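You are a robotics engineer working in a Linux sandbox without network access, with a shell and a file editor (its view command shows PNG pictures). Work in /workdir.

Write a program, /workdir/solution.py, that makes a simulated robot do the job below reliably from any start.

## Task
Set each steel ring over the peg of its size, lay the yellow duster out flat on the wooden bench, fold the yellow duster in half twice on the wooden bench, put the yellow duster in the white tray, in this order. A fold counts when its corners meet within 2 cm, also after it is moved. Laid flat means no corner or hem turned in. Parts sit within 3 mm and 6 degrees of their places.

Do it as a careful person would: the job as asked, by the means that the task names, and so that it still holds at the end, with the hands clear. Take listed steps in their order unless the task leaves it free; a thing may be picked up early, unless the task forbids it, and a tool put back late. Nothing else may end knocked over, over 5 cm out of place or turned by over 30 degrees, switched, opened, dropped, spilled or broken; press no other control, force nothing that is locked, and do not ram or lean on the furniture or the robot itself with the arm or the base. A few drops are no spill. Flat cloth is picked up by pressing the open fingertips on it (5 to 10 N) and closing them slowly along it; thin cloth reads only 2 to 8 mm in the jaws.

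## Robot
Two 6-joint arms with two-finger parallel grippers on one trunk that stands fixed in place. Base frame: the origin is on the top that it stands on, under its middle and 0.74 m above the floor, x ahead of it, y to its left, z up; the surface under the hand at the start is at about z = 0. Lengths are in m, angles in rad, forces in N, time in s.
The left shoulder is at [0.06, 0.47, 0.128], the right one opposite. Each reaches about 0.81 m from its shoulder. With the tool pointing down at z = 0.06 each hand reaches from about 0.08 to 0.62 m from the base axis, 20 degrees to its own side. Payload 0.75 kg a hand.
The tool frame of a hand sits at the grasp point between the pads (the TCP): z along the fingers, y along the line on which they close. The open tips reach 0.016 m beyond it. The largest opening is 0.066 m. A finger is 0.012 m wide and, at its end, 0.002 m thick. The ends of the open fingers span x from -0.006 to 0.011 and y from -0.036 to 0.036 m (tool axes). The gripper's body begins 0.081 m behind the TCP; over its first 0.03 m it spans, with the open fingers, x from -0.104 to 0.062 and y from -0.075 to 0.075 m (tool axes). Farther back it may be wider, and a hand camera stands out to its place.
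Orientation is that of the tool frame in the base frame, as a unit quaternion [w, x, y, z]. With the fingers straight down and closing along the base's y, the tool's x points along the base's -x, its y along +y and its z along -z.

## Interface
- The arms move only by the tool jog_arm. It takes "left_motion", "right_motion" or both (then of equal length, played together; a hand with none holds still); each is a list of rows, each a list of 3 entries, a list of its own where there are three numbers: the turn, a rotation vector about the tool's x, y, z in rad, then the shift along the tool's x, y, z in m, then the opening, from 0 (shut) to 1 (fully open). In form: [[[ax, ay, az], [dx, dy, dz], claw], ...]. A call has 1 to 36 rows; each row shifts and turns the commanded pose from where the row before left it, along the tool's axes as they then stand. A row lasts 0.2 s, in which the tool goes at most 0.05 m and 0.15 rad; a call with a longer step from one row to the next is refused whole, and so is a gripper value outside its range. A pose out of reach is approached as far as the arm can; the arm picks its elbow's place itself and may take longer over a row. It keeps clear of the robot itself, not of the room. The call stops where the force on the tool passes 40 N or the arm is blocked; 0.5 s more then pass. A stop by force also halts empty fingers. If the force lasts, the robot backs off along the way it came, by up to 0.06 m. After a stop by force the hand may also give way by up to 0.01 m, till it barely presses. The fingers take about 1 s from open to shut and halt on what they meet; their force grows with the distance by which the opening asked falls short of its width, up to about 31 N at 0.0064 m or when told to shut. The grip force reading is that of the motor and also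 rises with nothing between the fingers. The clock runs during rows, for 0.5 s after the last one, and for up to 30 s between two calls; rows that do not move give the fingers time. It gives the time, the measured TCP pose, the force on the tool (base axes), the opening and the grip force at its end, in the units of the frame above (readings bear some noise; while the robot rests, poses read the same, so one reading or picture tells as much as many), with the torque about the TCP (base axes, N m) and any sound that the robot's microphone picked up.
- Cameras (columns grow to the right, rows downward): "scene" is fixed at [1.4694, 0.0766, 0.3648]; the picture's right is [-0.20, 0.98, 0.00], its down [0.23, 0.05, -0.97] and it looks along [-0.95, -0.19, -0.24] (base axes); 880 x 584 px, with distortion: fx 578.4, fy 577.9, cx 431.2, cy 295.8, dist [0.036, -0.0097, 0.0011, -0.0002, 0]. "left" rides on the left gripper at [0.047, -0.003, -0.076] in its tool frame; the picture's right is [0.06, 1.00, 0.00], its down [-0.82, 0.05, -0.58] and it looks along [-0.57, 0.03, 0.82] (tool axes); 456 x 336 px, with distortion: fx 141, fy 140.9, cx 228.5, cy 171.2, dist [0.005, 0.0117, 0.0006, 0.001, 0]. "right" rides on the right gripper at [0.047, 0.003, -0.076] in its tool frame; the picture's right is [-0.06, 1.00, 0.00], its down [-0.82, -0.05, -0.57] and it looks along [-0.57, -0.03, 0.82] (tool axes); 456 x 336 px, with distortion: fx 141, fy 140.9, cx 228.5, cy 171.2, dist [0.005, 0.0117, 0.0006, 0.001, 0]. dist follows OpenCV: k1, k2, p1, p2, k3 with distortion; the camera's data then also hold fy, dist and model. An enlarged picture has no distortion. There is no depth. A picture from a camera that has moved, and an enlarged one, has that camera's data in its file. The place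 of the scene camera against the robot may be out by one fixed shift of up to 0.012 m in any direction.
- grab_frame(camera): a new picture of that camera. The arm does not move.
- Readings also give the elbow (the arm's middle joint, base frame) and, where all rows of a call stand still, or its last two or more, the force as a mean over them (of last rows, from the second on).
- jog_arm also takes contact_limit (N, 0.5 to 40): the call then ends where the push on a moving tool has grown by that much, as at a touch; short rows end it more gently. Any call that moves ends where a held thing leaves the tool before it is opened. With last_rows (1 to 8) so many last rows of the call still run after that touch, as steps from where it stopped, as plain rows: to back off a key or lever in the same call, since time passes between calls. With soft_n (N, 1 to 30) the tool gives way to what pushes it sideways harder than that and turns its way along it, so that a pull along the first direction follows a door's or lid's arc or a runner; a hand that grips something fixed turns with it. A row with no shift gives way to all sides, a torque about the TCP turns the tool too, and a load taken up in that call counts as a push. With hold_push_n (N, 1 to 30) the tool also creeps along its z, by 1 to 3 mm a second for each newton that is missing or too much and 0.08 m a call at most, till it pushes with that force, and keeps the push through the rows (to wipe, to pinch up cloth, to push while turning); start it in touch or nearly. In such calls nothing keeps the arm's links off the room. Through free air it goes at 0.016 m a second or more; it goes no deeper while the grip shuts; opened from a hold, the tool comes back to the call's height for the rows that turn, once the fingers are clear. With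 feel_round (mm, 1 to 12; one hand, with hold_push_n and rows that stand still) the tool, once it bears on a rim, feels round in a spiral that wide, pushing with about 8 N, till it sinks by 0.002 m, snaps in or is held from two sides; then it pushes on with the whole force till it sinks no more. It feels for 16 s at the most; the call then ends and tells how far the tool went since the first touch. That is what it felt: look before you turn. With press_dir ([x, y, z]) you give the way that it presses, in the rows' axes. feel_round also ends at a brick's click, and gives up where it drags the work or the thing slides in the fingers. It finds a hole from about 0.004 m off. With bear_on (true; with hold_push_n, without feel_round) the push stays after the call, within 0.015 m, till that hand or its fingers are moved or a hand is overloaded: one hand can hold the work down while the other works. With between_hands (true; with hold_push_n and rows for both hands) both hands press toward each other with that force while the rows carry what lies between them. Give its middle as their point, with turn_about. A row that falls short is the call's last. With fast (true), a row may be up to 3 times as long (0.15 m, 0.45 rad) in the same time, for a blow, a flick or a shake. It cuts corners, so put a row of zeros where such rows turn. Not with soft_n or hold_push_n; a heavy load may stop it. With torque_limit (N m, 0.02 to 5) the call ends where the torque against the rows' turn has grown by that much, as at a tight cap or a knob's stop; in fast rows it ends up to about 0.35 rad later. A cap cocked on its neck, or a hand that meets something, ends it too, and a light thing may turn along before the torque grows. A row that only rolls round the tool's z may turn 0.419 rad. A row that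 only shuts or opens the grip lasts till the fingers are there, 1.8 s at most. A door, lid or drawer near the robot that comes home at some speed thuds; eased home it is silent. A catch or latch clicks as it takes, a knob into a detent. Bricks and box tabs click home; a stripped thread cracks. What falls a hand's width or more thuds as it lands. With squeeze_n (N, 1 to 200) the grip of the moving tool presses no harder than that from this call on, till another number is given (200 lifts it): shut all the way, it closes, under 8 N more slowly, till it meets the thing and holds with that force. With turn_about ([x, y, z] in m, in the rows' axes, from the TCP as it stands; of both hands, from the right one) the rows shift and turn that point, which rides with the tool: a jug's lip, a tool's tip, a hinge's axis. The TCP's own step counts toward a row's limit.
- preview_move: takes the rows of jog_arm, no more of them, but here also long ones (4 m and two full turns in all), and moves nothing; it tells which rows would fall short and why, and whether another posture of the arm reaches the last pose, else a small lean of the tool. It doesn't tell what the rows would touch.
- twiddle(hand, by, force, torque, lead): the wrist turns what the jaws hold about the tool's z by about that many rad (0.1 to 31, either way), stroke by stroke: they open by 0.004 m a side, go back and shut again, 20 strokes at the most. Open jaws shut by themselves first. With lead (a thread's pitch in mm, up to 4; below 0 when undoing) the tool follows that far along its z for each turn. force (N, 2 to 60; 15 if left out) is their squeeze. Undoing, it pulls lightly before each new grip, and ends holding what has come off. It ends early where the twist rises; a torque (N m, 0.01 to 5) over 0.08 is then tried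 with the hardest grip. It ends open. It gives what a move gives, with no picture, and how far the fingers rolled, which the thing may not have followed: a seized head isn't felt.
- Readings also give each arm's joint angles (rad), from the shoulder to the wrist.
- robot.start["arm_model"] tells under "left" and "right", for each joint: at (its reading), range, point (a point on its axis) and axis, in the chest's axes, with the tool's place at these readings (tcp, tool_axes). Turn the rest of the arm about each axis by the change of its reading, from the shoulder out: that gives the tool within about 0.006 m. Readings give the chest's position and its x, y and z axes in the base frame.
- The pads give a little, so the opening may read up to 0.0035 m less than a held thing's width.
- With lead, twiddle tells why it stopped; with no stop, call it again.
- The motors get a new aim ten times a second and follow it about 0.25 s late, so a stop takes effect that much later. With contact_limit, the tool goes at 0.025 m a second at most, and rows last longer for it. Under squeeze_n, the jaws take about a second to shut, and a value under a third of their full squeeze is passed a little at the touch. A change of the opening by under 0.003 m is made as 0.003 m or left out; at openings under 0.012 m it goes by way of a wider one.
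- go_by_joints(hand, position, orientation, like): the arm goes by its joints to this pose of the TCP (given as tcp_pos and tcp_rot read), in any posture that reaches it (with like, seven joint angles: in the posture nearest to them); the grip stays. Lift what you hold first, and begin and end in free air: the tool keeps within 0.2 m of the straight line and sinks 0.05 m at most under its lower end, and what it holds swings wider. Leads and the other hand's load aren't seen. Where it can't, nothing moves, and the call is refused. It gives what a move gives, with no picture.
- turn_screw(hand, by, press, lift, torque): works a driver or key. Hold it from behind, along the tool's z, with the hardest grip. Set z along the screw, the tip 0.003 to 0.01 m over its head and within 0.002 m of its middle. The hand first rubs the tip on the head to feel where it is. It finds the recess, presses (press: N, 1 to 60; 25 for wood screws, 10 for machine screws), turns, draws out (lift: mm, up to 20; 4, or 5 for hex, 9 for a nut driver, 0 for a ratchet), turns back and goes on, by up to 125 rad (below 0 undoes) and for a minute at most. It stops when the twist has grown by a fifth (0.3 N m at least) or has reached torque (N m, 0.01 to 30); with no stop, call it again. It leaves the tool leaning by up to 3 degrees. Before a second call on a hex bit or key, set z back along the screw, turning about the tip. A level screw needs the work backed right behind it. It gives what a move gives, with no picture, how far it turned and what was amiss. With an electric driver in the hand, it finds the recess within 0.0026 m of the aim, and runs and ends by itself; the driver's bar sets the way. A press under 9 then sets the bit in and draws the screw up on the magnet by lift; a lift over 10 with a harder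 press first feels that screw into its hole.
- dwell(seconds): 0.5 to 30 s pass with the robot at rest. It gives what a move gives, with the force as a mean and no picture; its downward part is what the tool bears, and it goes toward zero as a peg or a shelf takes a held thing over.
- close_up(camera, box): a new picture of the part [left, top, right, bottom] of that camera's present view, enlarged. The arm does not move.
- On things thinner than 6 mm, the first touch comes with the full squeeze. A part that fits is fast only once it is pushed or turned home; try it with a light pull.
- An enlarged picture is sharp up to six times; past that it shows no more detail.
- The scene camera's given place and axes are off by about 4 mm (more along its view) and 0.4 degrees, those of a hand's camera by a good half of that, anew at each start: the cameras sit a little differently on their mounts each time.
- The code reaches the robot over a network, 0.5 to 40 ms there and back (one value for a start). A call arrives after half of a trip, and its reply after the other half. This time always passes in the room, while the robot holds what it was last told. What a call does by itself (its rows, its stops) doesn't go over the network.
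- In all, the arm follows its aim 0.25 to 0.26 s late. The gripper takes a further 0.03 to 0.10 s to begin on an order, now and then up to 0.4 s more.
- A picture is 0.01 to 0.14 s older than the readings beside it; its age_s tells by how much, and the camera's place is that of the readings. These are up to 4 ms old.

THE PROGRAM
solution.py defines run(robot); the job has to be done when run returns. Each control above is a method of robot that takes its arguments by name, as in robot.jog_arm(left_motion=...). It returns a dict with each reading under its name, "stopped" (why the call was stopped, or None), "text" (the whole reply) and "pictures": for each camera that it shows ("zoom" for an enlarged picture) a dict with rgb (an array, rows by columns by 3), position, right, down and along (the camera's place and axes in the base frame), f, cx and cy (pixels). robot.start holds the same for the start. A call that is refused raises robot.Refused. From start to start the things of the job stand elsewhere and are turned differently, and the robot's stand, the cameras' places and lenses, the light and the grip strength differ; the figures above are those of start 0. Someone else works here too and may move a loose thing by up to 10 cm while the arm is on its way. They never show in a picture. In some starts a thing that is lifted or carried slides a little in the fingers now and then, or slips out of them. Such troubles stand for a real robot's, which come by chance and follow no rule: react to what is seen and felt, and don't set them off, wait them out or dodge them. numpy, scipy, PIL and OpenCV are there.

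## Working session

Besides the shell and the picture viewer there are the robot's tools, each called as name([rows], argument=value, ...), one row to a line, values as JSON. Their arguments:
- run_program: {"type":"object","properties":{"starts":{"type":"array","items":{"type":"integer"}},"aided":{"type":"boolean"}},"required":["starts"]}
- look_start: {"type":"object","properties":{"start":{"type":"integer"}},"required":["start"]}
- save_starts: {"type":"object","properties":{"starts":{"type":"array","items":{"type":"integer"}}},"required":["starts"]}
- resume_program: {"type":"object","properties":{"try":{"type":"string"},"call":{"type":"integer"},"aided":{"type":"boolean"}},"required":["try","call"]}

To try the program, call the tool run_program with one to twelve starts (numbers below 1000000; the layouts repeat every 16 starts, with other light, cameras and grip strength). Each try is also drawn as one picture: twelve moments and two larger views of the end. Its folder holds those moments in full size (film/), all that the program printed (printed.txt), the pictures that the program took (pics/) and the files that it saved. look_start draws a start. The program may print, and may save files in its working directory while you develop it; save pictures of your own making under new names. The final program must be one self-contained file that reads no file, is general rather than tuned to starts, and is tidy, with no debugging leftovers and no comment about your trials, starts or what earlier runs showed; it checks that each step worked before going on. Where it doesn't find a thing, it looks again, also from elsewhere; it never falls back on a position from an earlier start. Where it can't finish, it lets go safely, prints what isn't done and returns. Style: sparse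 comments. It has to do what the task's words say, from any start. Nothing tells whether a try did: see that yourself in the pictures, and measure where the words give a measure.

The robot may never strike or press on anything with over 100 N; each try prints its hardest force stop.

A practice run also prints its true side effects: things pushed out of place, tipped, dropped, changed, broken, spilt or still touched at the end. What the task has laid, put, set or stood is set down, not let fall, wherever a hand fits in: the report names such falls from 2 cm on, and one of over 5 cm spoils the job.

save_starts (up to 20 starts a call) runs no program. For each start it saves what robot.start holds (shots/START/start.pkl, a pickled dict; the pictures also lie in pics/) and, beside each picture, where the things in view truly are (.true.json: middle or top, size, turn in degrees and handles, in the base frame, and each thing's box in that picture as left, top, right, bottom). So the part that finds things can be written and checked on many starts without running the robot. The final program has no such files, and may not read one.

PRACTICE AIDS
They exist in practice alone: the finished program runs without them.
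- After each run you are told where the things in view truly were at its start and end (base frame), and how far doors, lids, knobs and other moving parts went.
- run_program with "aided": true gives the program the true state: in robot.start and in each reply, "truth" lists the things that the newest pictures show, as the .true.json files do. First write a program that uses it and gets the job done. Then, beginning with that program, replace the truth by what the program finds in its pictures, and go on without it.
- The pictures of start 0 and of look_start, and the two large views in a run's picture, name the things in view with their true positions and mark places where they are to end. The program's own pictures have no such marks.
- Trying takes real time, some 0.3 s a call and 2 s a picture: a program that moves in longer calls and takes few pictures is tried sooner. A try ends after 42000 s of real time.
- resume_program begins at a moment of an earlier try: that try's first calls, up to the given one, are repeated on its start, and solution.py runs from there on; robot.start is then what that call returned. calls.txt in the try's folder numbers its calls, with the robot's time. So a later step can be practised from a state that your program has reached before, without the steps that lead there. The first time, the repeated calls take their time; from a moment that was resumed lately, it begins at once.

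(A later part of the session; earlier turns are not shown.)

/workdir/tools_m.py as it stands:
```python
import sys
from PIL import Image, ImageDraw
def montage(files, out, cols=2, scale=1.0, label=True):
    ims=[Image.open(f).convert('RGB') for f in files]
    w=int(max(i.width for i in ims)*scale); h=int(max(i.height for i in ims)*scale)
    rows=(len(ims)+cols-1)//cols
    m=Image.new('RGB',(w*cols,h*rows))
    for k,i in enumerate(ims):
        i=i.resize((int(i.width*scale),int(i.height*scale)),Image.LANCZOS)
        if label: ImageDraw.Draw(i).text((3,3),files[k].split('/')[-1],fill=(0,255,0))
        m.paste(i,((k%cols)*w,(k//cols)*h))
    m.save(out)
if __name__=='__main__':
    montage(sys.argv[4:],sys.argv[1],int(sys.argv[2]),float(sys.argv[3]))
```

View /tmp/a.png

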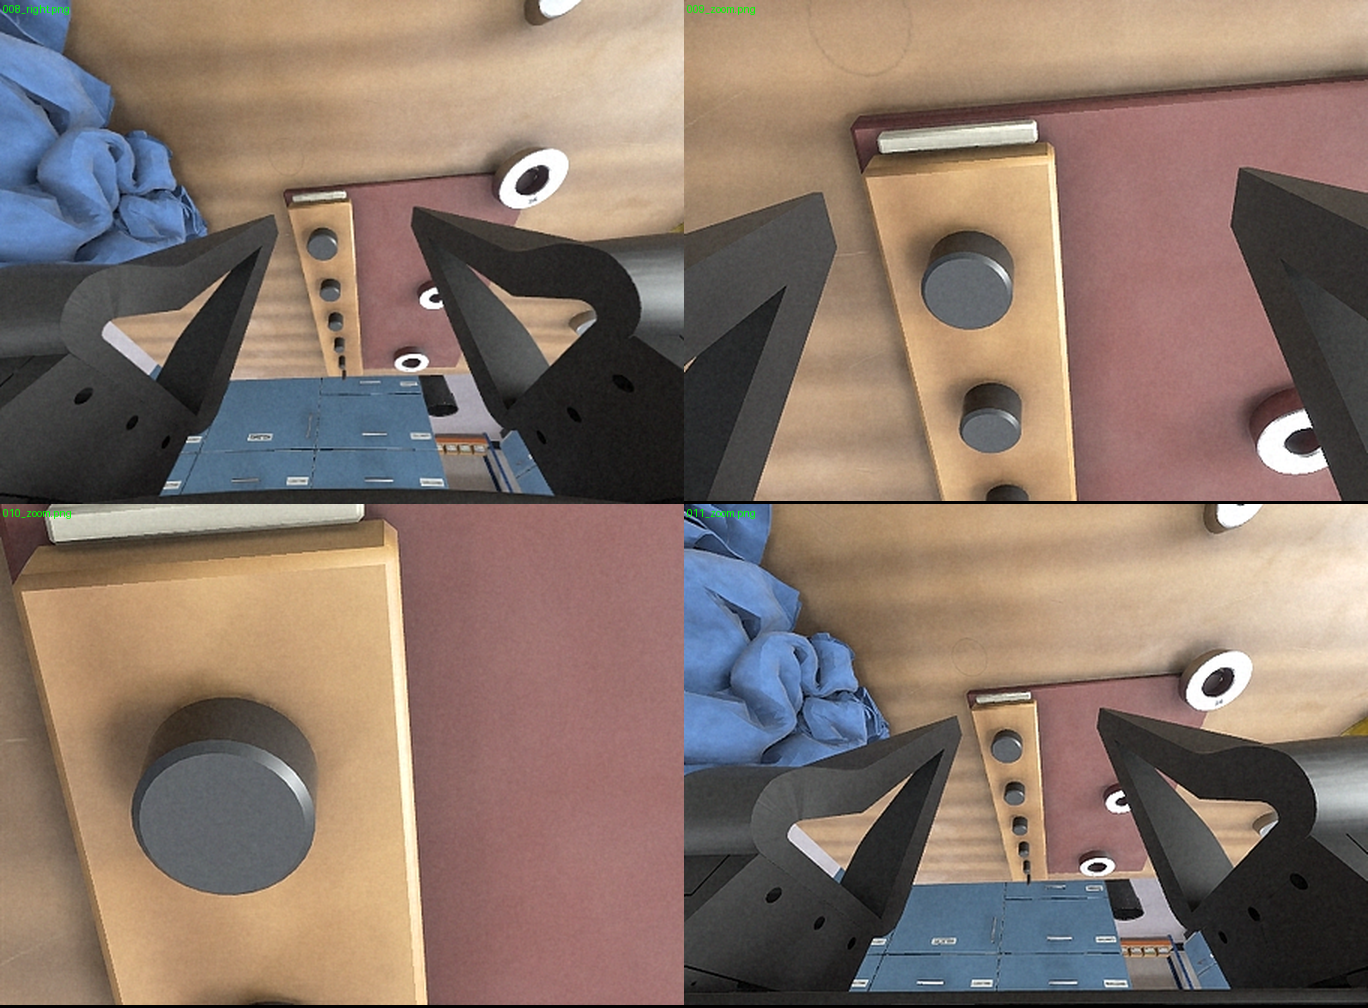

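View /tmp/b.png

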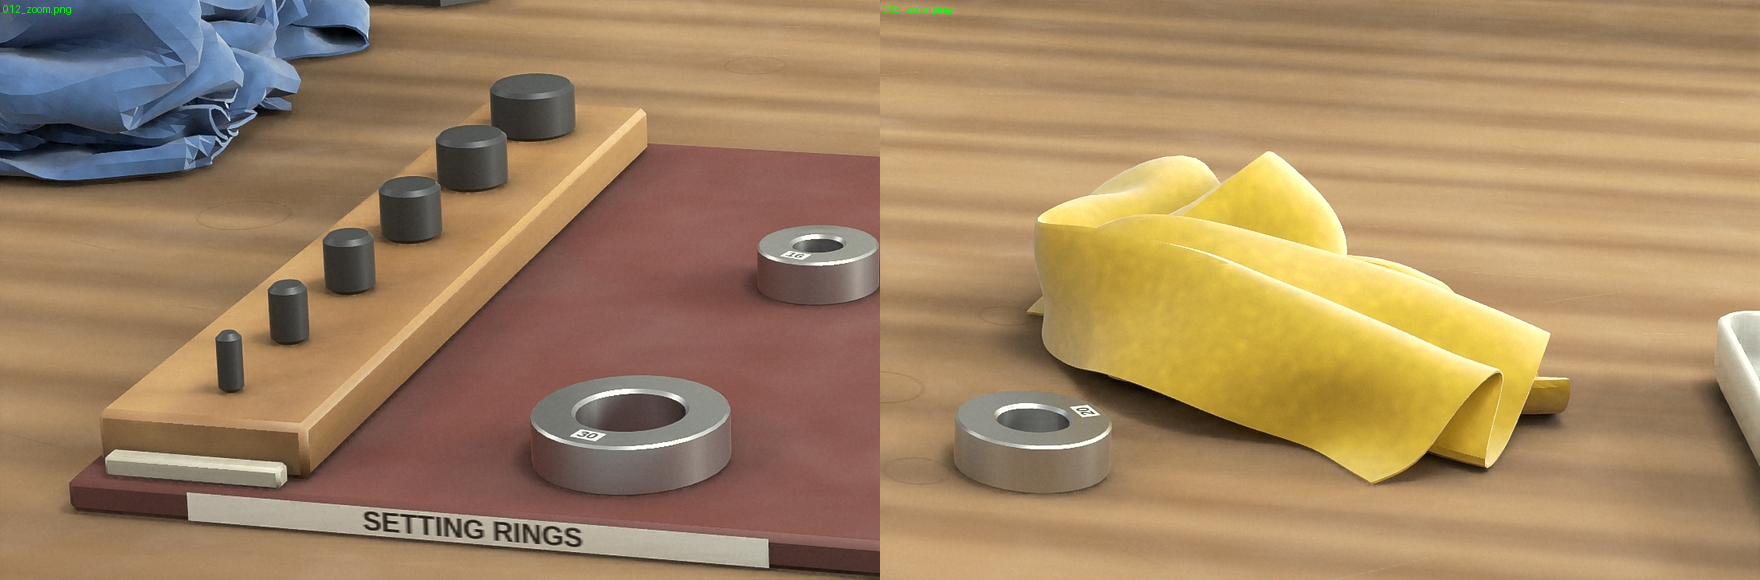

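```bash
cd /workdir
cat > /tmp/t1.py <<'EOF'
import json,pickle,numpy as np
from scipy.optimize import least_squares
from scipy.spatial.transform import Rotation as Rot
def proj(cam,P,R,pos):
    q=(P-pos)@R
    x=q[:,0]/q[:,2]; y=q[:,1]/q[:,2]
    k1,k2,p1,p2,k3=cam['dist']; r2=x*x+y*y; f=1+k1*r2+k2*r2*r2
    return np.c_[cam['f']*(x*f+2*p1*x*y+p2*(r2+2*x*x))+cam['cx'],cam['fy']*(y*f+p1*(r2+2*y*y)+2*p2*x*y)+cam['cy']]
a=np.linspace(0,2*np.pi,60)
for s in range(16):
    d=pickle.load(open(f'shots/{s}/start.pkl','rb'))
    for c in ['scene','left','right']:
        cam=d['pictures'][c]
        T=[t for t in json.load(open(f'shots/{s}/pics/000_{c}.true.json'))['things'] if 'setting ring' in t['name'] and t['tilt']==0 and 'box' in t]
        if len(T)<2: continue
        R0=np.c_[cam['right'],cam['down'],cam['along']]
        def res(x):
            R=Rot.from_rotvec(x[:3]).as_matrix()@R0; o=[]
            for t in T:
                r=t['size'][0]/2
                P=np.r_[np.c_[r*np.cos(a),r*np.sin(a),0*a+.007],np.c_[r*np.cos(a),r*np.sin(a),0*a-.007]]+t['centre']
                u=proj(cam,P,R,cam['position']+x[3:])
                o+=list(np.r_[u.min(0),u.max(0)]-t['box'])
            return np.r_[o,x[3:]/0.01]
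        f=least_squares(res,np.zeros(6),loss='soft_l1')
        print(s,c,len(T),np.degrees(f.x[:3]).round(2),(f.x[3:]*1000).round(1),'rms0',np.abs(res(np.zeros(6))).mean().round(1),'rms',np.abs(f.fun).mean().round(2))
EOF
python3 /tmp/t1.py; cat shots/1/pics/000_scene.true.json | head -c 1500; grep -o '"tilt": [0-9]*' shots/*/pics/000_scene.true.json | grep -v ': 0'
```

```text
0 scene 6 [ 0.1  -0.67 -0.11] [-2.6 -1.2 -0.9] rms0 3.5 rms 0.51
0 left 4 [-0.14 -0.46  3.05] [-0.9 -6.5 -0.7] rms0 5.1 rms 0.57
0 right 6 [-0.51 -0.35 -2.21] [-1.6 -1.  -0. ] rms0 2.8 rms 0.55
1 scene 5 [ 0.45 -0.21 -0.18] [ 4.4 -1.3 -1.6] rms0 1.0 rms 0.39
1 left 3 [-3.42  4.29 -0.74] [-3.7 18.4  5.5] rms0 11.9 rms 2.94
1 right 3 [3.93 5.87 0.07] [20.7 -9.   5.2] rms0 9.7 rms 2.5
2 scene 6 [-0.15 -0.11 -0.18] [-3.  -0.6 -4.3] rms0 2.0 rms 0.38
2 left 4 [ 0.28  0.3  -0.25] [ 0.8  9.3 -5. ] rms0 4.0 rms 0.53
2 right 2 [ 9.16  8.98 -4.77] [  2.2 -68.3   3.2] rms0 24.8 rms 7.27
3 scene 6 [ 0.11 -0.17  0.23] [-3.  -3.7 -2.9] rms0 2.5 rms 0.44
3 left 3 [ 1.31 -1.96 -4.55] [ 2.3 -2.9 -5.9] rms0 4.5 rms 0.47
3 right 6 [ 0.24 -1.64  1.85] [-2.3  0.8 -8.6] rms0 3.4 rms 0.57
4 scene 4 [-0.34  0.19 -0.34] [-0.3  5.1 -4.2] rms0 3.2 rms 0.56
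4 left 2 [-9.5   7.96  4.29] [  7.7 109.4   3.7] rms0 28.3 rms 6.63
5 scene 4 [0.17 0.16 0.02] [-5.3  0.7 -1.9] rms0 1.7 rms 0.36
5 left 3 [ 1.69 -1.9   1.21] [-5.2 -1.5 -9.5] rms0 9.0 rms 0.73
6 scene 5 [ 0.19 -0.39 -0.33] [ 0.  -1.3 -6.7] rms0 4.8 rms 0.44
6 left 2 [-1.91  1.67 -0.06] [ 0.2 17.   3.2] rms0 3.3 rms 0.93
6 right 4 [ 1.52  0.28 -3.98] [-0.8  1.9  3.3] rms0 3.0 rms 0.37
7 scene 6 [ 0.    0.44 -0.06] [-2.7  0.2 -5. ] rms0 2.6 rms 0.74
7 left 5 [-1.52  2.86  2.23] [3.  2.1 1.1] rms0 2.4 rms 0.7
7 right 4 [ 5.96  3.8  -1.05] [  3.7 -43.5   2. ] rms0 16.8 rms 2.9
8 scene 6 [ 0.02 -0.12 -0.57] [-3.9  6.3 -7.9] rms0 6.3 rms 0.62
8 left 4 [ 2.86 -1.74 -0.13] [-2.3 -4.4 -4.3] rms0 5.3 rms 0.33
9 scene 5 [-0.19 -0.    0.01] [ -2.9   2.9 -11. ] rms0 2.4 rms 0.6
9 left 3 [-2.23  2.41 -0.42] [10.8 15.7 -1.7] rms0 4.7 rms 2.51
10 scene 4 [0.46 0.18 0.28] [ 2.  -0.5  1.4] rms0 3.8 rms 0.37
10 left 3 [0.09 0.19 1.05] [-3.4  6.9  6. ] rms0 4.4 rms 2.73
11 scene 5 [-0.67 -0.05 -0.04] [ 1.3 -1.2 -4.7] rms0 4.4 rms 0.5
11 left 3 [ 2.47 -3.48 -1.99] [-4.5 -2.4 -2.2] rms0 5.0 rms 0.78
11 right 3 [2.66 4.75 1.92] [ 29.4 -37.2   4.9] rms0 6.9 rms 4.24
12 scene 5 [-0.01 -0.07 -0.25] [ 1.1 -0.3 -3.7] rms0 1.7 rms 0.34
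12 left 3 [-2.01 -0.31 -0.97] [ 1.2 -2.2 -4.6] rms0 4.8 rms 0.87
13 scene 4 [ 0.37  0.13 -0.02] [-10.3  -2.   -5.5] rms0 2.3 rms 0.44
13 left 2 [-2.18  1.41  1.76] [-3.   9.9 -1.3] rms0 2.7 rms 1.83
14 scene 5 [-0.1   0.02 -0.28] [-1.5 -1.6 -8.5] rms0 2.6 rms 0.53
14 left 2 [ 1.66  0.45 -4.12] [-0.1 -0.6 -0.8] rms0 4.2 rms 0.31
15 scene 6 [ 0.12 -0.05  0.18] [ 6.3 -4.8 -1.6] rms0 3.9 rms 0.49
15 left 3 [-3.59 13.37  1.57] [ 67.6  28.6 -15. ] rms0 9.6 rms 2.58
{"time_s": 0.0, "things": [{"name": "eight millimetre setting ring", "centre": [0.706, -0.071, 0.007], "size": [0.026, 0.026, 0.014], "yaw": -20.0, "tilt": 0, "foot_top_z": [0.0, 0.014], "box": [377, 183, 388, 192]}, {"name": "twelve millimetre setting ring", "centre": [0.714, -0.162, 0.007], "size": [0.03, 0.03, 0.014], "yaw": 120.0, "tilt": 0, "foot_top_z": [0.0, 0.014], "box": [403, 173, 416, 182]}, {"name": "sixteen millimetre setting ring", "centre": [0.546, -0.191, 0.017], "size": [0.035, 0.035, 0.014], "yaw": -34.0, "tilt": 0, "foot_top_z": [0.01, 0.024], "box": [452, 185, 469, 196]}, {"name": "twenty millimetre setting ring", "centre": [0.369, -0.235, 0.017], "size": [0.04, 0.04, 0.014], "yaw": 174.0, "tilt": 0, "foot_top_z": [0.01, 0.024], "box": [517, 203, 536, 217]}, {"name": "twenty-four millimetre setting ring", "centre": [0.433, -0.091, 0.013], "size": [0.046, 0.046, 0.014], "yaw": -27.0, "tilt": 16, "foot_top_z": [-0.002, 0.029], "box": [448, 210, 470, 228]}, {"name": "thirty millimetre setting ring", "centre": [0.617, -0.052, 0.007], "size": [0.052, 0.052, 0.014], "yaw": -29.0, "tilt": 0, "foot_top_z": [0.0, 0.014], "box": [386, 193, 408, 207]}, {"name": "yellow duster", "centre": [0.513, 0.066, 0.019], "corners": [[0.427, 0.073, 0.016], [0.486, -0.021, 0.016], [0.629, 0.114, 0.001], [0.533, 0.161, 0.001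]], "top_z": 0.057, "own_corners": [[0.511, -0.01, 0.002], [0.43, 0.081, 0.004], [0.46, 0.119, 0.001], [0.616, 0.117, 0.001]], "lies_open": 0.27, "box": [331, shots/1/pics/000_scene.true.json:"tilt": 16
shots/10/pics/000_scene.true.json:"tilt": 33
shots/10/pics/000_scene.true.json:"tilt": 15
shots/11/pics/000_scene.true.json:"tilt": 17
shots/12/pics/000_scene.true.json:"tilt": 13
shots/13/pics/000_scene.true.json:"tilt": 19
shots/13/pics/000_scene.true.json:"tilt": 12
shots/14/pics/000_scene.true.json:"tilt": 15
shots/4/pics/000_scene.true.json:"tilt": 14
shots/4/pics/000_scene.true.json:"tilt": 14
shots/5/pics/000_scene.true.json:"tilt": 26
shots/5/pics/000_scene.true.json:"tilt": 25
shots/6/pics/000_scene.true.json:"tilt": 18
shots/9/pics/000_scene.true.json:"tilt": 14
```

```bash
mkdir -p /workdir/src /workdir/exp; cd /workdir; cat > exp/lib0.py <<'EOF'
import numpy as np, os, time, sys, pickle
from scipy.spatial.transform import Rotation as Rot
def R_of(q): return Rot.from_quat([q[1],q[2],q[3],q[0]]).as_matrix()
def rv(R): return Rot.from_matrix(R).as_rotvec()
def Rv(v): return Rot.from_rotvec(v).as_matrix()
DOWN=np.diag([-1.,1,-1])
def orient(yaw,tilt=0,spin=0):
    return Rv([0,0,yaw])@Rv([0,-tilt,0])@DOWN@Rv([0,0,spin])
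class Bot:
    def __init__(s,robot):
        s.r=robot; s.last=robot.start; s.log=[]
        s.cmd={a:[np.array(s.last[a+'_tcp_pos']),R_of(s.last[a+'_tcp_rot']),1.0] for a in('left','right')}
    def pos(s,a): return np.array(s.last[a+'_tcp_pos'])
    def rot(s,a): return R_of(s.last[a+'_tcp_rot'])
    def rows(s,a,p,R,g,n):
        p0,R0,g0=s.cmd[a]; out=[]; w=rv(R0.T@R)/n; d=(np.array(p)-p0)/n; Rc=R0
        for i in range(n):
            out.append([w.tolist(),(Rc.T@d).tolist(),float(g)]); Rc=Rc@Rv(w)
        return out
    def go(s,step=0.045,hold=0,**kw):
        T={}
        for a in('left','right'):
            if a in kw:
                t=list(kw.pop(a))+[None]*2
                T[a]=[s.cmd[a][i] if t[i] is None else t[i] for i in range(3)]
        n=max(max(1,int(np.ceil(np.linalg.norm(t[0]-s.cmd[a][0])/step)),int(np.ceil(np.linalg.norm(rv(s.cmd[a][1].T@t[1]))/0.14))) for a,t in T.items())
        m={a+'_motion':s.rows(a,*t,n)+[[[0,0,0],[0,0,0],float(t[2])]]*hold for a,t in T.items()}
        s.last=s.r.jog_arm(**m,**kw)
        for a,t in T.items():
            s.cmd[a]=[np.array(t[0],float),t[1],t[2]]
            s.show(a)
        return s.last
    def show(s,a):
        L=s.last
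        print(f"t={L['time']:.1f} {a} cmd",s.cmd[a][0].round(4),'err',((s.pos(a)-s.cmd[a][0])*1000).round(1),'rot',np.degrees(rv(s.rot(a)@s.cmd[a][1].T)).round(1),'F',L[a+'_force'],'w',L[a+'_width'],L[a+'_finger_force'],L['stopped'] or '',[l for l in L['text'].split('\n') if not l.startswith(('left_','right_','chest','time','left joints allow','right joints allow'))])
    def pic(s,cam,box=None,tag=''):
        r=s.r.grab_frame(camera=cam) if box is None else s.r.close_up(camera=cam,box=[int(b) for b in box])
        p=list(r['pictures'].values())[0]
        s.log.append(dict(cam=cam,box=box,tag=tag,pic=p,read={k:v for k,v in s.last.items() if k!='pictures'},truth=r.get('truth')))
        return p
    def look(s,cam,P,zoom,ref,tag=''):
        q=np.array([ref['right'],ref['down'],ref['along']])@(np.array(P)-ref['position'])
        u=ref['f']*q[0]/q[2]+ref['cx']; v=ref['f']*q[1]/q[2]+ref['cy']
        H,W=ref['rgb'].shape[:2]; w,h=W/zoom,H/zoom
        l=np.clip(u-w/2,0,W-w); t=np.clip(v-h/2,0,H-h)
        return s.pic(cam,[l,t,l+w,t+h],tag)
    def save(s): pickle.dump(s.log,open('log.pkl','wb'))
EOF
cat > exp/e1.py <<'EOF'
def run(robot):
    t0=time.time(); print('start',t0)
    b=Bot(robot)
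    sc=robot.start['pictures']['scene']
    for x in (0.43,0.53,0.63): b.look('scene',[x,-0.3,0.03],6,sc,'pegs')
    b.go(right=(np.array([0.36,-0.3,0.2]),orient(0.3,0.0)))
    poses=[([0.40,-0.28,0.14],0.5,0),([0.40,-0.28,0.14],0.0,0),([0.40,-0.28,0.14],1.0,0),([0.50,-0.28,0.12],0.4,0),([0.50,-0.28,0.12],0.4,0.4),([0.58,-0.28,0.12],0.3,0.1),([0.65,-0.28,0.1],0.3,0.45),([0.55,-0.15,0.1],0.55,0.3),([0.40,-0.15,0.12],0.7,0.0),([0.40,-0.28,0.14],0.5,0)]
    for p,y,t in poses:
        b.go(right=(np.array(p),orient(y,t)),hold=2)
        f=b.pic('right')
        b.pic('right',[114,50,342,218])
        b.look('scene',b.pos('right'),6,sc,'tip')
    for d in [[1,0,0]]*5+[[-1,0,0]]*5+[[0,1,0]]*4+[[0,-1,0]]*4:
        b.go(right=(b.cmd['right'][0]+np.array(d)*0.0015,))
    b.go(right=(np.array([0.25,-0.22,0.14]),orient(0.5,0)))
    b.go(right=(np.array([0.25,-0.22,0.04]),orient(0.5,0)))
    r=b.go(right=(np.array([0.25,-0.22,0.0]),),step=0.005,contact_limit=5); print(r['text'])
    b.look('scene',b.pos('right'),6,sc,'touch')
    b.go(right=(b.cmd['right'][0],))
    b.go(right=(b.cmd['right'][0]+[0,0,0.05],))
    b.save()
    print('end',time.time(),time.time()-t0)
EOF
cat exp/lib0.py exp/e1.py > solution.py
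```

```text
(no output)
```

run_program(starts=[0,3,5], aided=true)

```text
start 0: the program ran to its end; ended at 39 s after 68 calls; force stops 0; side effects: none; picture: runs/003_start0/film.png
truly, at the start (base frame, m): eight millimetre setting ring middle [0.262, -0.141, 0.007], turned -117.0 degrees; twelve millimetre setting ring middle [0.474, -0.058, 0.007], turned 151.0 degrees; sixteen millimetre setting ring middle [0.505, -0.175, 0.017], turned 74.0 degrees; twenty millimetre setting ring middle [0.585, 0.052, 0.007], turned -152.0 degrees; twenty-four millimetre setting ring middle [0.37, -0.119, 0.017], turned 113.0 degrees; thirty millimetre setting ring middle [0.652, -0.19, 0.017], turned 75.0 degrees; yellow duster middle [0.49, 0.114, 0.019], its own corners [[0.46, 0.045, 0.001], [0.412, 0.153, 0.001], [0.454, 0.189, 0.001], [0.581, 0.144, 0.001]], 23% lying open; wooden bench top [0.335, -0.05, 0.0], turned 90.0 degrees; white tray top [0.584, 0.359, 0.003], turned 91.0 degrees; red kit board middle [0.53, -0.22, 0.008], turned 90.0 degrees; ring stand middle [0.53, -0.3, 0.027], turned 90.0 degrees; plated test bolt middle [0.48, -0.05, -0.152], turned 90.0 degrees; plated test bolt middle [0.48, 0.015, -0.152], turned 90.0 degrees; plated test bolt middle [0.48, -0.115, -0.152], turned 90.0 degrees; duster tray middle [0.584, 0.359, 0.011], turned 91.0 degrees
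truly, at the end (base frame, m): eight millimetre setting ring middle [0.262, -0.141, 0.007], turned -117.0 degrees; twelve millimetre setting ring middle [0.474, -0.058, 0.007], turned 151.0 degrees; sixteen millimetre setting ring middle [0.505, -0.175, 0.017], turned 74.0 degrees; twenty millimetre setting ring middle [0.585, 0.052, 0.007], turned -152.0 degrees; twenty-four millimetre setting ring middle [0.37, -0.119, 0.017], turned 113.0 degrees; thirty millimetre setting ring middle [0.652, -0.19, 0.017], turned 75.0 degrees; yellow duster middle [0.49, 0.114, 0.019], its own corners [[0.46, 0.045, 0.001], [0.412, 0.153, 0.001], [0.454, 0.189, 0.001], [0.581, 0.144, 0.001]], 23% lying open; wooden bench top [0.335, -0.05, 0.0], turned 90.0 degrees; white tray top [0.584, 0.359, 0.003], turned 91.0 degrees; red kit board middle [0.53, -0.22, 0.008], turned 90.0 degrees; ring stand middle [0.53, -0.3, 0.027], turned 90.0 degrees; blue t-shirt middle [0.338, -0.522, 0.044], its own corners (two of the hem, then the upper outer ends) [[0.33, -0.428, 0.003], [0.356, -0.532, 0.002], [0.209, -0.441, 0.012], [0.397, -0.453, 0.001]], the middle of its top edge [0.306, -0.632, 0.005], 12% lying open; plated test bolt middle [0.48, -0.115, -0.152], turned 90.0 degrees; plated test bolt middle [0.48, -0.05, -0.152], turned 90.0 degrees; plated test bolt middle [0.48, 0.015, -0.152], turned 90.0 degrees; duster tray middle [0.584, 0.359, 0.011], turned 91.0 degrees
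] rot [0.6 0.4 0.1] F [1.4, -0.1, -0.3] w 0.0659 0.0  []
t=29.6 right cmd [ 0.4   -0.274  0.14 ] err [-1.3 -2.8 -1.6] rot [0.5 0.5 0.1] F [-2.0, -1.2, -1.7] w 0.0659 0.1  []
t=30.4 right cmd [ 0.4    -0.2755  0.14  ] err [-1.3 -1.3 -1.5] rot [0.5 0.5 0.1] F [0.4, -0.3, -0.2] w 0.0659 0.1  []
t=31.1 right cmd [ 0.4   -0.277  0.14 ] err [-1.3  0.2 -1.5] rot [0.5 0.5 0.1] F [2.8, 1.6, 0.8] w 0.0659 0.0  []
t=31.8 right cmd [ 0.4    -0.2785  0.14  ] err [-1.   1.9 -1.5] rot [0.6 0.3 0.1] F [4.3, 2.6, 0.9] w 0.0659 0.2  []
t=32.5 right cmd [ 0.4  -0.28  0.14] err [-1.   2.5 -2.1] rot [0.6 0.4 0.1] F [5.5, 4.1, 0.9] w 0.0659 0.1  []
t=33.8 right cmd [ 0.25 -0.22  0.14] err [ 1.8  0.5 -1.3] rot [0.3 0.2 0.2] F [4.4, 3.8, 0.3] w 0.0659 0.1  []
t=35.0 right cmd [ 0.25 -0.22  0.04] err [1.8 0.8 4.4] rot [ 1.1 -0.4  0.1] F [1.1, 1.3, 2.5] w 0.0659 0.1  []
t=37.1 right cmd [ 0.25 -0.22  0.  ] err [ 2.   1.5 17.1] rot [ 0.9 -0.4 -0. ] F [-1.8, -2.0, -0.6] w 0.0659 0.0 stopped in row 8 (right hand): the force on the tool changed by as much as was asked; the commanded pose now lies on the row's line, as far along as the tool got ["stopped in row 8 (right hand): the force on the tool changed by as much as was asked; the commanded pose now lies on the row's line, as far along as the tool got"]
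time: 37.1
left_tcp_pos: [0.2986, 0.1907, 0.2633]
left_tcp_rot: [-0.007, 0.001, 1.0, 0.008]
left_force: [0.0, 0.5, -0.5]
left_moment: [-0.03, 0.01, -0.02]
left_width: 0.0659
left_finger_force: 0.0
left_joint angles: [0.864, 0.049, 0.0, 1.395, 0.002, 1.721, 0.86]
left_elbow: [0.108, 0.4141, 0.4249]
right_tcp_pos: [0.252, -0.2185, 0.0171]
right_tcp_rot: [0.005, -0.247, 0.969, 0.007]
right_force: [-1.8, -2.0, -0.6]
right_moment: [0.01, -0.04, 0.0]
right_width: 0.0659
right_finger_force: 0.0
right_joint angles: [0.916, 0.112, 0.0, 2.201, 0.005, 0.813, 0.414]
right_elbow: [0.1158, -0.397, 0.4201]
right joints allow a turn about the tool's z of: [2.618, -3.491]
chest position: [-0.0001, 0.0001, 0.128]
chest axes: [[1.0, 0.0, 0.0], [0.0, 1.0, 0.0], [0.0, 0.0, 1.0]]
stopped in row 8 (right hand): the force on the tool changed by as much as was asked; the commanded pose now lies on the row's line, as far along as the tool got
t=37.8 right cmd [ 0.25 -0.22  0.  ] err [ 2.4  2.5 17.2] rot [ 1.1 -0.6 -0. ] F [1.0, 1.9, 0.6] w 0.0659 0.0  []
t=38.8 right cmd [ 0.25 -0.22  0.05] err [-0.6 -2.   8.9] rot [ 0.3  0.1 -0. ] F [-1.0, 0.9, -3.7] w 0.0659 0.2  []
end 1798543688.3621106 189.8199486732483

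start 3: the program ran to its end; ended at 39 s after 68 calls; force stops 0; side effects: none; picture: runs/003_start3/film.png
truly, at the start (base frame, m): eight millimetre setting ring middle [0.412, -0.162, 0.017], turned -169.0 degrees; twelve millimetre setting ring middle [0.309, -0.157, 0.007], turned -54.0 degrees; sixteen millimetre setting ring middle [0.501, -0.196, 0.017], turned 138.0 degrees; twenty millimetre setting ring middle [0.386, -0.215, 0.017], turned 16.0 degrees; twenty-four millimetre setting ring middle [0.61, -0.133, 0.017], turned -127.0 degrees; thirty millimetre setting ring middle [0.486, -0.066, 0.007], turned -170.0 degrees; yellow duster middle [0.55, 0.092, 0.018], its own corners [[0.541, 0.021, 0.001], [0.464, 0.101, 0.013], [0.48, 0.149, 0.008], [0.614, 0.119, 0.001]], 26% lying open; wooden bench top [0.335, -0.05, 0.0], turned 90.0 degrees; white tray top [0.603, 0.338, 0.003], turned 88.0 degrees; red kit board middle [0.53, -0.22, 0.008], turned 90.0 degrees; ring stand middle [0.53, -0.3, 0.027], turned 90.0 degrees; duster tray middle [0.603, 0.338, 0.011], turned 88.0 degrees
truly, at the end (base frame, m): eight millimetre setting ring middle [0.412, -0.162, 0.017], turned -169.0 degrees; twelve millimetre setting ring middle [0.309, -0.157, 0.007], turned -54.0 degrees; sixteen millimetre setting ring middle [0.501, -0.196, 0.017], turned 138.0 degrees; twenty millimetre setting ring middle [0.386, -0.215, 0.017], turned 16.0 degrees; twenty-four millimetre setting ring middle [0.61, -0.133, 0.017], turned -127.0 degrees; thirty millimetre setting ring middle [0.486, -0.066, 0.007], turned -170.0 degrees; yellow duster middle [0.55, 0.092, 0.018], its own corners [[0.541, 0.021, 0.001], [0.464, 0.101, 0.013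], [0.48, 0.149, 0.008], [0.614, 0.119, 0.001]], 26% lying open; wooden bench top [0.335, -0.05, 0.0], turned 90.0 degrees; white tray top [0.603, 0.338, 0.003], turned 88.0 degrees; red kit board middle [0.53, -0.22, 0.008], turned 90.0 degrees; ring stand middle [0.53, -0.3, 0.027], turned 90.0 degrees; blue t-shirt middle [0.338, -0.522, 0.044], its own corners (two of the hem, then the upper outer ends) [[0.33, -0.428, 0.003], [0.356, -0.532, 0.002], [0.209, -0.441, 0.012], [0.397, -0.453, 0.001]], the middle of its top edge [0.306, -0.632, 0.005], 12% lying open; duster tray middle [0.603, 0.338, 0.011], turned 88.0 degrees
  ] err [ 0.4 -2.4 -2. ] rot [0.3 0.6 0.1] F [2.1, 0.1, -1.2] w 0.066 0.2  []
t=30.1 right cmd [ 0.4   -0.274  0.14 ] err [-0.3 -2.6 -2.1] rot [0.3 0.6 0.1] F [-1.2, -2.2, -1.4] w 0.066 0.0  []
t=30.8 right cmd [ 0.4    -0.2755  0.14  ] err [-0.3 -1.  -2. ] rot [0.3 0.6 0.1] F [2.5, -0.1, -0.7] w 0.066 0.0  []
t=31.5 right cmd [ 0.4   -0.277  0.14 ] err [-0.3  0.5 -2. ] rot [0.3 0.6 0.1] F [3.9, 1.8, 0.0] w 0.066 0.1  []
t=32.2 right cmd [ 0.4    -0.2785  0.14  ] err [-0.3  2.  -1.9] rot [0.3 0.6 0.1] F [5.8, 2.3, 0.0] w 0.066 0.0  []
t=33.0 right cmd [ 0.4  -0.28  0.14] err [-0.4  3.4 -2. ] rot [0.3 0.6 0.1] F [5.6, 4.1, 2.0] w 0.066 0.1  []
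t=34.3 right cmd [ 0.25 -0.22  0.14] err [1.7 0.6 0.2] rot [0.2 0.1 0.2] F [3.5, 4.6, 0.7] w 0.066 0.1  []
t=35.4 right cmd [ 0.25 -0.22  0.04] err [2.2 1.3 6. ] rot [ 0.9 -0.6  0.1] F [0.5, 0.2, 2.6] w 0.066 0.1  []
t=37.5 right cmd [ 0.25 -0.22  0.  ] err [ 3.2  3.  17.2] rot [ 1.  -0.6  0.1] F [0.4, -0.9, 0.6] w 0.0656 0.1 stopped in row 8 (right hand): the force on the tool changed by as much as was asked; the commanded pose now lies on the row's line, as far along as the tool got ["stopped in row 8 (right hand): the force on the tool changed by as much as was asked; the commanded pose now lies on the row's line, as far along as the tool got"]
time: 37.5
left_tcp_pos: [0.283, 0.214, 0.2961]
left_tcp_rot: [-0.007, 0.001, 1.0, 0.009]
left_force: [1.1, 0.8, 0.5]
left_moment: [0.02, 0.02, -0.03]
left_width: 0.066
left_finger_force: 0.1
left_joint angles: [0.855, -0.026, 0.0, 1.374, 0.0, 1.817, 0.852]
left_elbow: [0.094, 0.4312, 0.4299]
right_tcp_pos: [0.2532, -0.217, 0.0172]
right_tcp_rot: [0.007, -0.248, 0.969, 0.007]
right_force: [0.4, -0.9, 0.6]
right_moment: [0.13, 0.07, -0.03]
right_width: 0.0656
right_finger_force: 0.1
right_joint angles: [0.918, 0.113, 0.0, 2.199, 0.003, 0.81, 0.414]
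right_elbow: [0.116, -0.3958, 0.4191]
right joints allow a turn about the tool's z of: [2.618, -3.491]
chest position: [0.0, 0.0001, 0.128]
chest axes: [[1.0, 0.0, 0.0], [0.0, 1.0, 0.0], [0.0, 0.0, 1.0]]
stopped in row 8 (right hand): the force on the tool changed by as much as was asked; the commanded pose now lies on the row's line, as far along as the tool got
t=38.3 right cmd [ 0.25 -0.22  0.  ] err [ 3.2  3.  17.3] rot [ 1.  -0.6  0.1] F [-0.2, -0.2, 0.2] w 0.0658 0.1  []
t=39.2 right cmd [ 0.25 -0.22  0.05] err [ 0.3 -1.  11.1] rot [ 0.1 -0.1  0.1] F [0.5, -0.6, -3.4] w 0.066 0.1  []
end 1798543699.2387867 200.81548476219177

start 5: the program ran to its end; ended at 38 s after 68 calls; force stops 0; side effects: none; picture: runs/003_start5/film.png
truly, at the start (base frame, m): eight millimetre setting ring middle [0.354, -0.206, 0.012], turned -87.0 degrees; twelve millimetre setting ring middle [0.697, -0.096, 0.013], turned -168.0 degrees; sixteen millimetre setting ring middle [0.492, -0.226, 0.017], turned -1.0 degrees; twenty millimetre setting ring middle [0.432, -0.047, 0.007], turned 108.0 degrees; twenty-four millimetre setting ring middle [0.424, -0.149, 0.017], turned -120.0 degrees; thirty millimetre setting ring middle [0.626, -0.216, 0.017], turned -20.0 degrees; yellow duster middle [0.566, 0.125, 0.018], its own corners [[0.563, 0.045, 0.001], [0.479, 0.121, 0.001], [0.493, 0.181, 0.001], [0.649, 0.191, 0.001]], 28% lying open; wooden bench top [0.335, -0.05, 0.0], turned 90.0 degrees; white tray top [0.592, 0.347, 0.003], turned 87.0 degrees; blue t-shirt middle [0.338, -0.522, 0.044], its own corners (two of the hem, then the upper outer ends) [[0.33, -0.428, 0.003], [0.356, -0.532, 0.002], [0.209, -0.441, 0.012], [0.397, -0.453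, 0.001]], the middle of its top edge [0.306, -0.632, 0.005], 12% lying open; duster tray middle [0.592, 0.347, 0.011], turned 87.0 degrees; ring stand middle [0.53, -0.3, 0.027], turned 90.0 degrees
truly, at the end (base frame, m): eight millimetre setting ring middle [0.354, -0.206, 0.012], turned -87.0 degrees; twelve millimetre setting ring middle [0.697, -0.096, 0.013], turned -168.0 degrees; sixteen millimetre setting ring middle [0.492, -0.226, 0.017], turned -1.0 degrees; twenty millimetre setting ring middle [0.432, -0.047, 0.007], turned 108.0 degrees; twenty-four millimetre setting ring middle [0.424, -0.149, 0.017], turned -120.0 degrees; thirty millimetre setting ring middle [0.626, -0.216, 0.017], turned -20.0 degrees; yellow duster middle [0.566, 0.125, 0.018], its own corners [[0.563, 0.045, 0.001], [0.479, 0.121, 0.001], [0.493, 0.181, 0.001], [0.649, 0.191, 0.001]], 28% lying open; wooden bench top [0.335, -0.05, 0.0], turned 90.0 degrees; white tray top [0.592, 0.347, 0.003], turned 87.0 degrees; red kit board middle [0.53, -0.22, 0.008], turned 90.0 degrees; ring stand middle [0.53, -0.3, 0.027], turned 90.0 degrees; blue t-shirt middle [0.338, -0.522, 0.044], its own corners (two of the hem, then the upper outer ends) [[0.33, -0.428, 0.003], [0.356, -0.532, 0.002], [0.209, -0.441, 0.012], [0.397, -0.453, 0.001]], the middle of its top edge [0.306, -0.632, 0.005], 12% lying open; duster tray middle [0.592, 0.347, 0.011], turned 87.0 degrees; vee block middle [0.385, -0.2, -0.351], turned 90.0 degrees
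1.0, 0.2, -0.8] w 0.0659 0.0  []
t=29.4 right cmd [ 0.4   -0.274  0.14 ] err [-0.8 -4.9 -6. ] rot [-1.4  0.6  0.1] F [-3.9, -2.5, -2.0] w 0.0659 0.1  []
t=30.1 right cmd [ 0.4    -0.2755  0.14  ] err [-0.8 -3.2 -5.9] rot [-1.4  0.6  0.1] F [-1.4, -1.1, -0.9] w 0.0659 0.0  []
t=30.8 right cmd [ 0.4   -0.277  0.14 ] err [-0.5 -1.6 -5.9] rot [-1.4  0.5  0.1] F [2.8, 1.8, 0.4] w 0.0659 0.1  []
t=31.5 right cmd [ 0.4    -0.2785  0.14  ] err [ 0.1 -0.7 -5.7] rot [-1.4  0.5  0.2] F [2.2, 1.6, 0.3] w 0.0659 0.0  []
t=32.2 right cmd [ 0.4  -0.28  0.14] err [ 0.5  0.4 -5.7] rot [-1.4  0.5  0.2] F [5.3, 3.4, 0.2] w 0.0659 0.0  []
t=33.5 right cmd [ 0.25 -0.22  0.14] err [ 2.5 -1.1 -5.7] rot [-1.5 -0.   0.3] F [4.1, 4.5, 1.9] w 0.0659 0.0  []
t=34.6 right cmd [ 0.25 -0.22  0.04] err [ 2.6 -1.5  2.2] rot [-0.9 -0.5  0.2] F [0.9, 0.1, 2.4] w 0.0659 0.0  []
t=36.5 right cmd [ 0.25 -0.22  0.  ] err [ 2.8 -1.8 15.6] rot [-0.9 -0.6  0.2] F [0.6, 0.3, 0.0] w 0.0659 0.1 stopped in row 7 (right hand): the force on the tool changed by as much as was asked; the commanded pose now lies on the row's line, as far along as the tool got ["stopped in row 7 (right hand): the force on the tool changed by as much as was asked; the commanded pose now lies on the row's line, as far along as the tool got"]
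time: 36.5
left_tcp_pos: [0.3398, 0.2439, 0.2619]
left_tcp_rot: [-0.009, 0.001, 1.0, 0.005]
left_force: [0.3, 0.0, 0.0]
left_moment: [0.02, -0.03, 0.05]
left_width: 0.0659
left_finger_force: 0.1
left_joint angles: [0.677, 0.021, 0.0, 1.433, 0.003, 1.709, 0.675]
left_elbow: [0.1112, 0.4292, 0.4267]
right_tcp_pos: [0.2528, -0.2218, 0.0156]
right_tcp_rot: [0.003, -0.249, 0.969, -0.009]
right_force: [0.6, 0.3, 0.0]
right_moment: [-0.01, 0.03, 0.01]
right_width: 0.0659
right_finger_force: 0.1
right_joint angles: [0.923, 0.12, 0.0, 2.196, -0.024, 0.833, 0.436]
right_elbow: [0.1169, -0.3942, 0.4189]
right joints allow a turn about the tool's z of: [2.618, -3.491]
chest position: [0.0001, 0.0001, 0.1279]
chest axes: [[1.0, 0.0, 0.0], [0.0, 1.0, 0.0], [0.0, 0.0, 1.0]]
stopped in row 7 (right hand): the force on the tool changed by as much as was asked; the commanded pose now lies on the row's line, as far along as the tool got
t=37.2 right cmd [ 0.25 -0.22  0.  ] err [ 2.9 -1.9 15.6] rot [-1.  -0.7  0.2] F [-0.2, -0.6, -0.1] w 0.0659 0.0  []
t=38.1 right cmd [ 0.25 -0.22  0.05] err [ 1.1 -4.1 10.2] rot [-1.8 -0.3  0.1] F [0.1, -1.3, -3.0] w 0.0659 0.0  []
end 1798543679.3066354 180.21096348762512
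```

```bash
cd /workdir; head -34 runs/003_start5/printed.txt | cut -c1-200; head -13 runs/003_start0/printed.txt | cut -c1-200; python3 tools_m.py /tmp/a.png 4 0.95 $(ls runs/003_start5/pics/*_right.png | sed -n 2,9p) ; ls runs/003_start5/pics/*.png | wc -l
```

```text
start 1798543499.0956728
t=2.4 right cmd [ 0.36 -0.3   0.2 ] err [-5.4 -1.9 -3.1] rot [-1.2  0.3  0.1] F [-5.5, -2.5, -2.6] w 0.0659 0.1  []
t=3.7 right cmd [ 0.4  -0.28  0.14] err [-6.5 -3.4 -4.9] rot [-1.   0.3  0.1] F [-7.2, -2.3, -0.7] w 0.0659 0.0  []
t=5.4 right cmd [ 0.4  -0.28  0.14] err [-3.9 -2.7 -4.7] rot [-1.3  0.   0.9] F [-6.0, -2.4, -1.8] w 0.0659 0.0  []
t=8.0 right cmd [ 0.4  -0.28  0.14] err [-3.3 -1.9 -4.1] rot [-1.1  0.4  0.1] F [-4.9, -2.2, -0.4] w 0.0659 0.1  []
t=9.9 right cmd [ 0.5  -0.28  0.12] err [-1.1 -0.3 -5. ] rot [-1.1  0.2  0.7] F [-9.0, -4.2, -2.1] w 0.0659 0.1  []
t=11.4 right cmd [ 0.5  -0.28  0.12] err [ 0.5 -1.1 -8.7] rot [-1.6  0.9  0.3] F [7.1, 3.6, -0.9] w 0.0659 0.0  []
t=13.0 right cmd [ 0.58 -0.28  0.12] err [-1.8 -2.6 -3.1] rot [-1.2  0.4  0.4] F [-11.6, -4.8, -2.5] w 0.0659 0.1  []
t=14.5 right cmd [ 0.65 -0.28  0.1 ] err [ 1.1 -1.8  2.5] rot [-0.8  0.2 -0. ] F [1.1, 1.9, 3.3] w 0.0659 0.0  []
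t=16.2 right cmd [ 0.55 -0.15  0.1 ] err [ -5.3  -5.4 -20.9] rot [-2.4  1.2  0.4] F [-1.3, -0.7, -3.5] w 0.0659 0.1  []
t=18.0 right cmd [ 0.4  -0.15  0.12] err [  0.8  -2.2 -14.3] rot [-1.7  0.4  0.1] F [7.3, 6.8, -0.4] w 0.0659 0.0  []
t=19.5 right cmd [ 0.4  -0.28  0.14] err [ 3.3 -1.  -8.8] rot [-1.4  0.5 -0.2] F [6.8, 4.3, 1.0] w 0.0659 0.1  []
t=20.3 right cmd [ 0.4015 -0.28    0.14  ] err [ 1.1 -1.3 -8. ] rot [-1.4  0.6 -0.2] F [3.7, 2.5, -0.6] w 0.0659 0.1  []
t=21.0 right cmd [ 0.403 -0.28   0.14 ] err [-0.5 -1.4 -8. ] rot [-1.5  0.7 -0. ] F [2.8, 1.8, -1.5] w 0.0659 0.0  []
t=21.7 right cmd [ 0.4045 -0.28    0.14  ] err [-2.2 -1.6 -7.9] rot [-1.5  0.7  0.2] F [-1.1, 0.7, -2.2] w 0.0659 0.2  []
t=22.4 right cmd [ 0.406 -0.28   0.14 ] err [-2.9 -2.1 -7.3] rot [-1.5  0.7  0.2] F [-4.2, -1.7, -1.8] w 0.0659 0.0  []
t=23.1 right cmd [ 0.4075 -0.28    0.14  ] err [-3.1 -2.5 -6. ] rot [-1.4  0.5  0.2] F [-5.6, -1.9, -2.2] w 0.0659 0.2  []
t=23.8 right cmd [ 0.406 -0.28   0.14 ] err [-1.6 -2.5 -5.9] rot [-1.4  0.5  0.2] F [-1.9, -1.4, -0.5] w 0.0659 0.0  []
t=24.5 right cmd [ 0.4045 -0.28    0.14  ] err [-0.1 -2.6 -5.9] rot [-1.4  0.5  0.2] F [4.1, 2.3, 0.7] w 0.0659 0.1  []
t=25.2 right cmd [ 0.403 -0.28   0.14 ] err [ 1.1 -3.  -6.4] rot [-1.4  0.6  0.2] F [6.6, 3.5, 0.5] w 0.0659 0.0  []
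t=25.9 right cmd [ 0.4015 -0.28    0.14  ] err [ 2.1 -3.2 -6.8] rot [-1.5  0.7  0.2] F [7.2, 4.2, 0.4] w 0.0659 0.0  []
t=26.6 right cmd [ 0.4  -0.28  0.14] err [ 2.5 -3.7 -6. ] rot [-1.4  0.6  0.1] F [8.0, 3.2, 0.6] w 0.0659 0.1  []
t=27.3 right cmd [ 0.4    -0.2785  0.14  ] err [ 2.4 -4.7 -6. ] rot [-1.4  0.5  0.1] F [5.0, 1.6, -0.3] w 0.0659 0.0  []
t=28.0 right cmd [ 0.4   -0.277  0.14 ] err [ 1.7 -4.8 -6.1] rot [-1.4  0.5  0.1] F [3.1, 1.0, 0.2] w 0.0659 0.0  []
t=28.7 right cmd [ 0.4    -0.2755  0.14  ] err [ 0.8 -4.8 -6. ] rot [-1.4  0.5  0.1] F [1.0, 0.2, -0.8] w 0.0659 0.0  []
t=29.4 right cmd [ 0.4   -0.274  0.14 ] err [-0.8 -4.9 -6. ] rot [-1.4  0.6  0.1] F [-3.9, -2.5, -2.0] w 0.0659 0.1  []
t=30.1 right cmd [ 0.4    -0.2755  0.14  ] err [-0.8 -3.2 -5.9] rot [-1.4  0.6  0.1] F [-1.4, -1.1, -0.9] w 0.0659 0.0  []
t=30.8 right cmd [ 0.4   -0.277  0.14 ] err [-0.5 -1.6 -5.9] rot [-1.4  0.5  0.1] F [2.8, 1.8, 0.4] w 0.0659 0.1  []
t=31.5 right cmd [ 0.4    -0.2785  0.14  ] err [ 0.1 -0.7 -5.7] rot [-1.4  0.5  0.2] F [2.2, 1.6, 0.3] w 0.0659 0.0  []
t=32.2 right cmd [ 0.4  -0.28  0.14] err [ 0.5  0.4 -5.7] rot [-1.4  0.5  0.2] F [5.3, 3.4, 0.2] w 0.0659 0.0  []
t=33.5 right cmd [ 0.25 -0.22  0.14] err [ 2.5 -1.1 -5.7] rot [-1.5 -0.   0.3] F [4.1, 4.5, 1.9] w 0.0659 0.0  []
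t=34.6 right cmd [ 0.25 -0.22  0.04] err [ 2.6 -1.5  2.2] rot [-0.9 -0.5  0.2] F [0.9, 0.1, 2.4] w 0.0659 0.0  []
t=36.5 right cmd [ 0.25 -0.22  0.  ] err [ 2.8 -1.8 15.6] rot [-0.9 -0.6  0.2] F [0.6, 0.3, 0.0] w 0.0659 0.1 stopped in row 7 (right hand): the force on the tool changed by as much as was asked; the 
time: 36.5
start 1798543498.5421634
t=2.0 right cmd [ 0.36 -0.3   0.2 ] err [ 0.5  0.5 -1.8] rot [ 0.5  0.4 -0.6] F [5.5, 2.8, 2.1] w 0.0659 0.0  []
t=3.3 right cmd [ 0.4  -0.28  0.14] err [-4.6  1.   0.3] rot [ 0.7  0.5 -0.3] F [-7.6, -2.9, -1.6] w 0.0659 0.1  []
t=5.1 right cmd [ 0.4  -0.28  0.14] err [-3.4  1.3  0.3] rot [0.8 0.3 0.6] F [-3.0, -1.6, -0.5] w 0.0659 0.1  []
t=7.7 right cmd [ 0.4  -0.28  0.14] err [-3.4  0.4  0.5] rot [ 0.8  0.4 -0.1] F [-5.3, -1.2, -0.8] w 0.0659 0.0  []
t=9.7 right cmd [ 0.5  -0.28  0.12] err [-4.6  0.2 -1.2] rot [0.7 0.4 0.5] F [-8.9, -3.8, -2.0] w 0.0659 0.1  []
t=11.2 right cmd [ 0.5  -0.28  0.12] err [-1.6  1.6 -6.6] rot [0.4 1.4 0.3] F [9.0, 4.0, 0.1] w 0.0659 0.1  []
t=12.8 right cmd [ 0.58 -0.28  0.12] err [-3.6  1.7 -0.8] rot [0.9 0.8 0.4] F [-11.4, -3.9, -2.8] w 0.0659 0.1  []
t=14.4 right cmd [ 0.65 -0.28  0.1 ] err [-2.6  2.4  3.9] rot [ 1.2  0.4 -0.3] F [2.0, 1.5, 2.4] w 0.0659 0.1  []
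t=16.2 right cmd [ 0.55 -0.15  0.1 ] err [ -4.7  -0.9 -11.6] rot [-0.2  1.3  0.2] F [-3.0, -1.1, -3.0] w 0.0659 0.1  []
t=17.9 right cmd [ 0.4  -0.15  0.12] err [ 1.7 -2.7 -5.4] rot [-0.1  0.7  0. ] F [8.6, 6.9, 0.3] w 0.0659 0.0  []
t=19.5 right cmd [ 0.4  -0.28  0.14] err [-1.2 -0.8 -4.1] rot [ 0.5  0.5 -0. ] F [7.6, 4.1, 1.5] w 0.0659 0.1  []
t=20.3 right cmd [ 0.4015 -0.28    0.14  ] err [-2.7 -0.8 -4.1] rot [ 0.5  0.5 -0. ] F [3.8, 2.7, -1.3] w 0.0659 0.1  []
37
```

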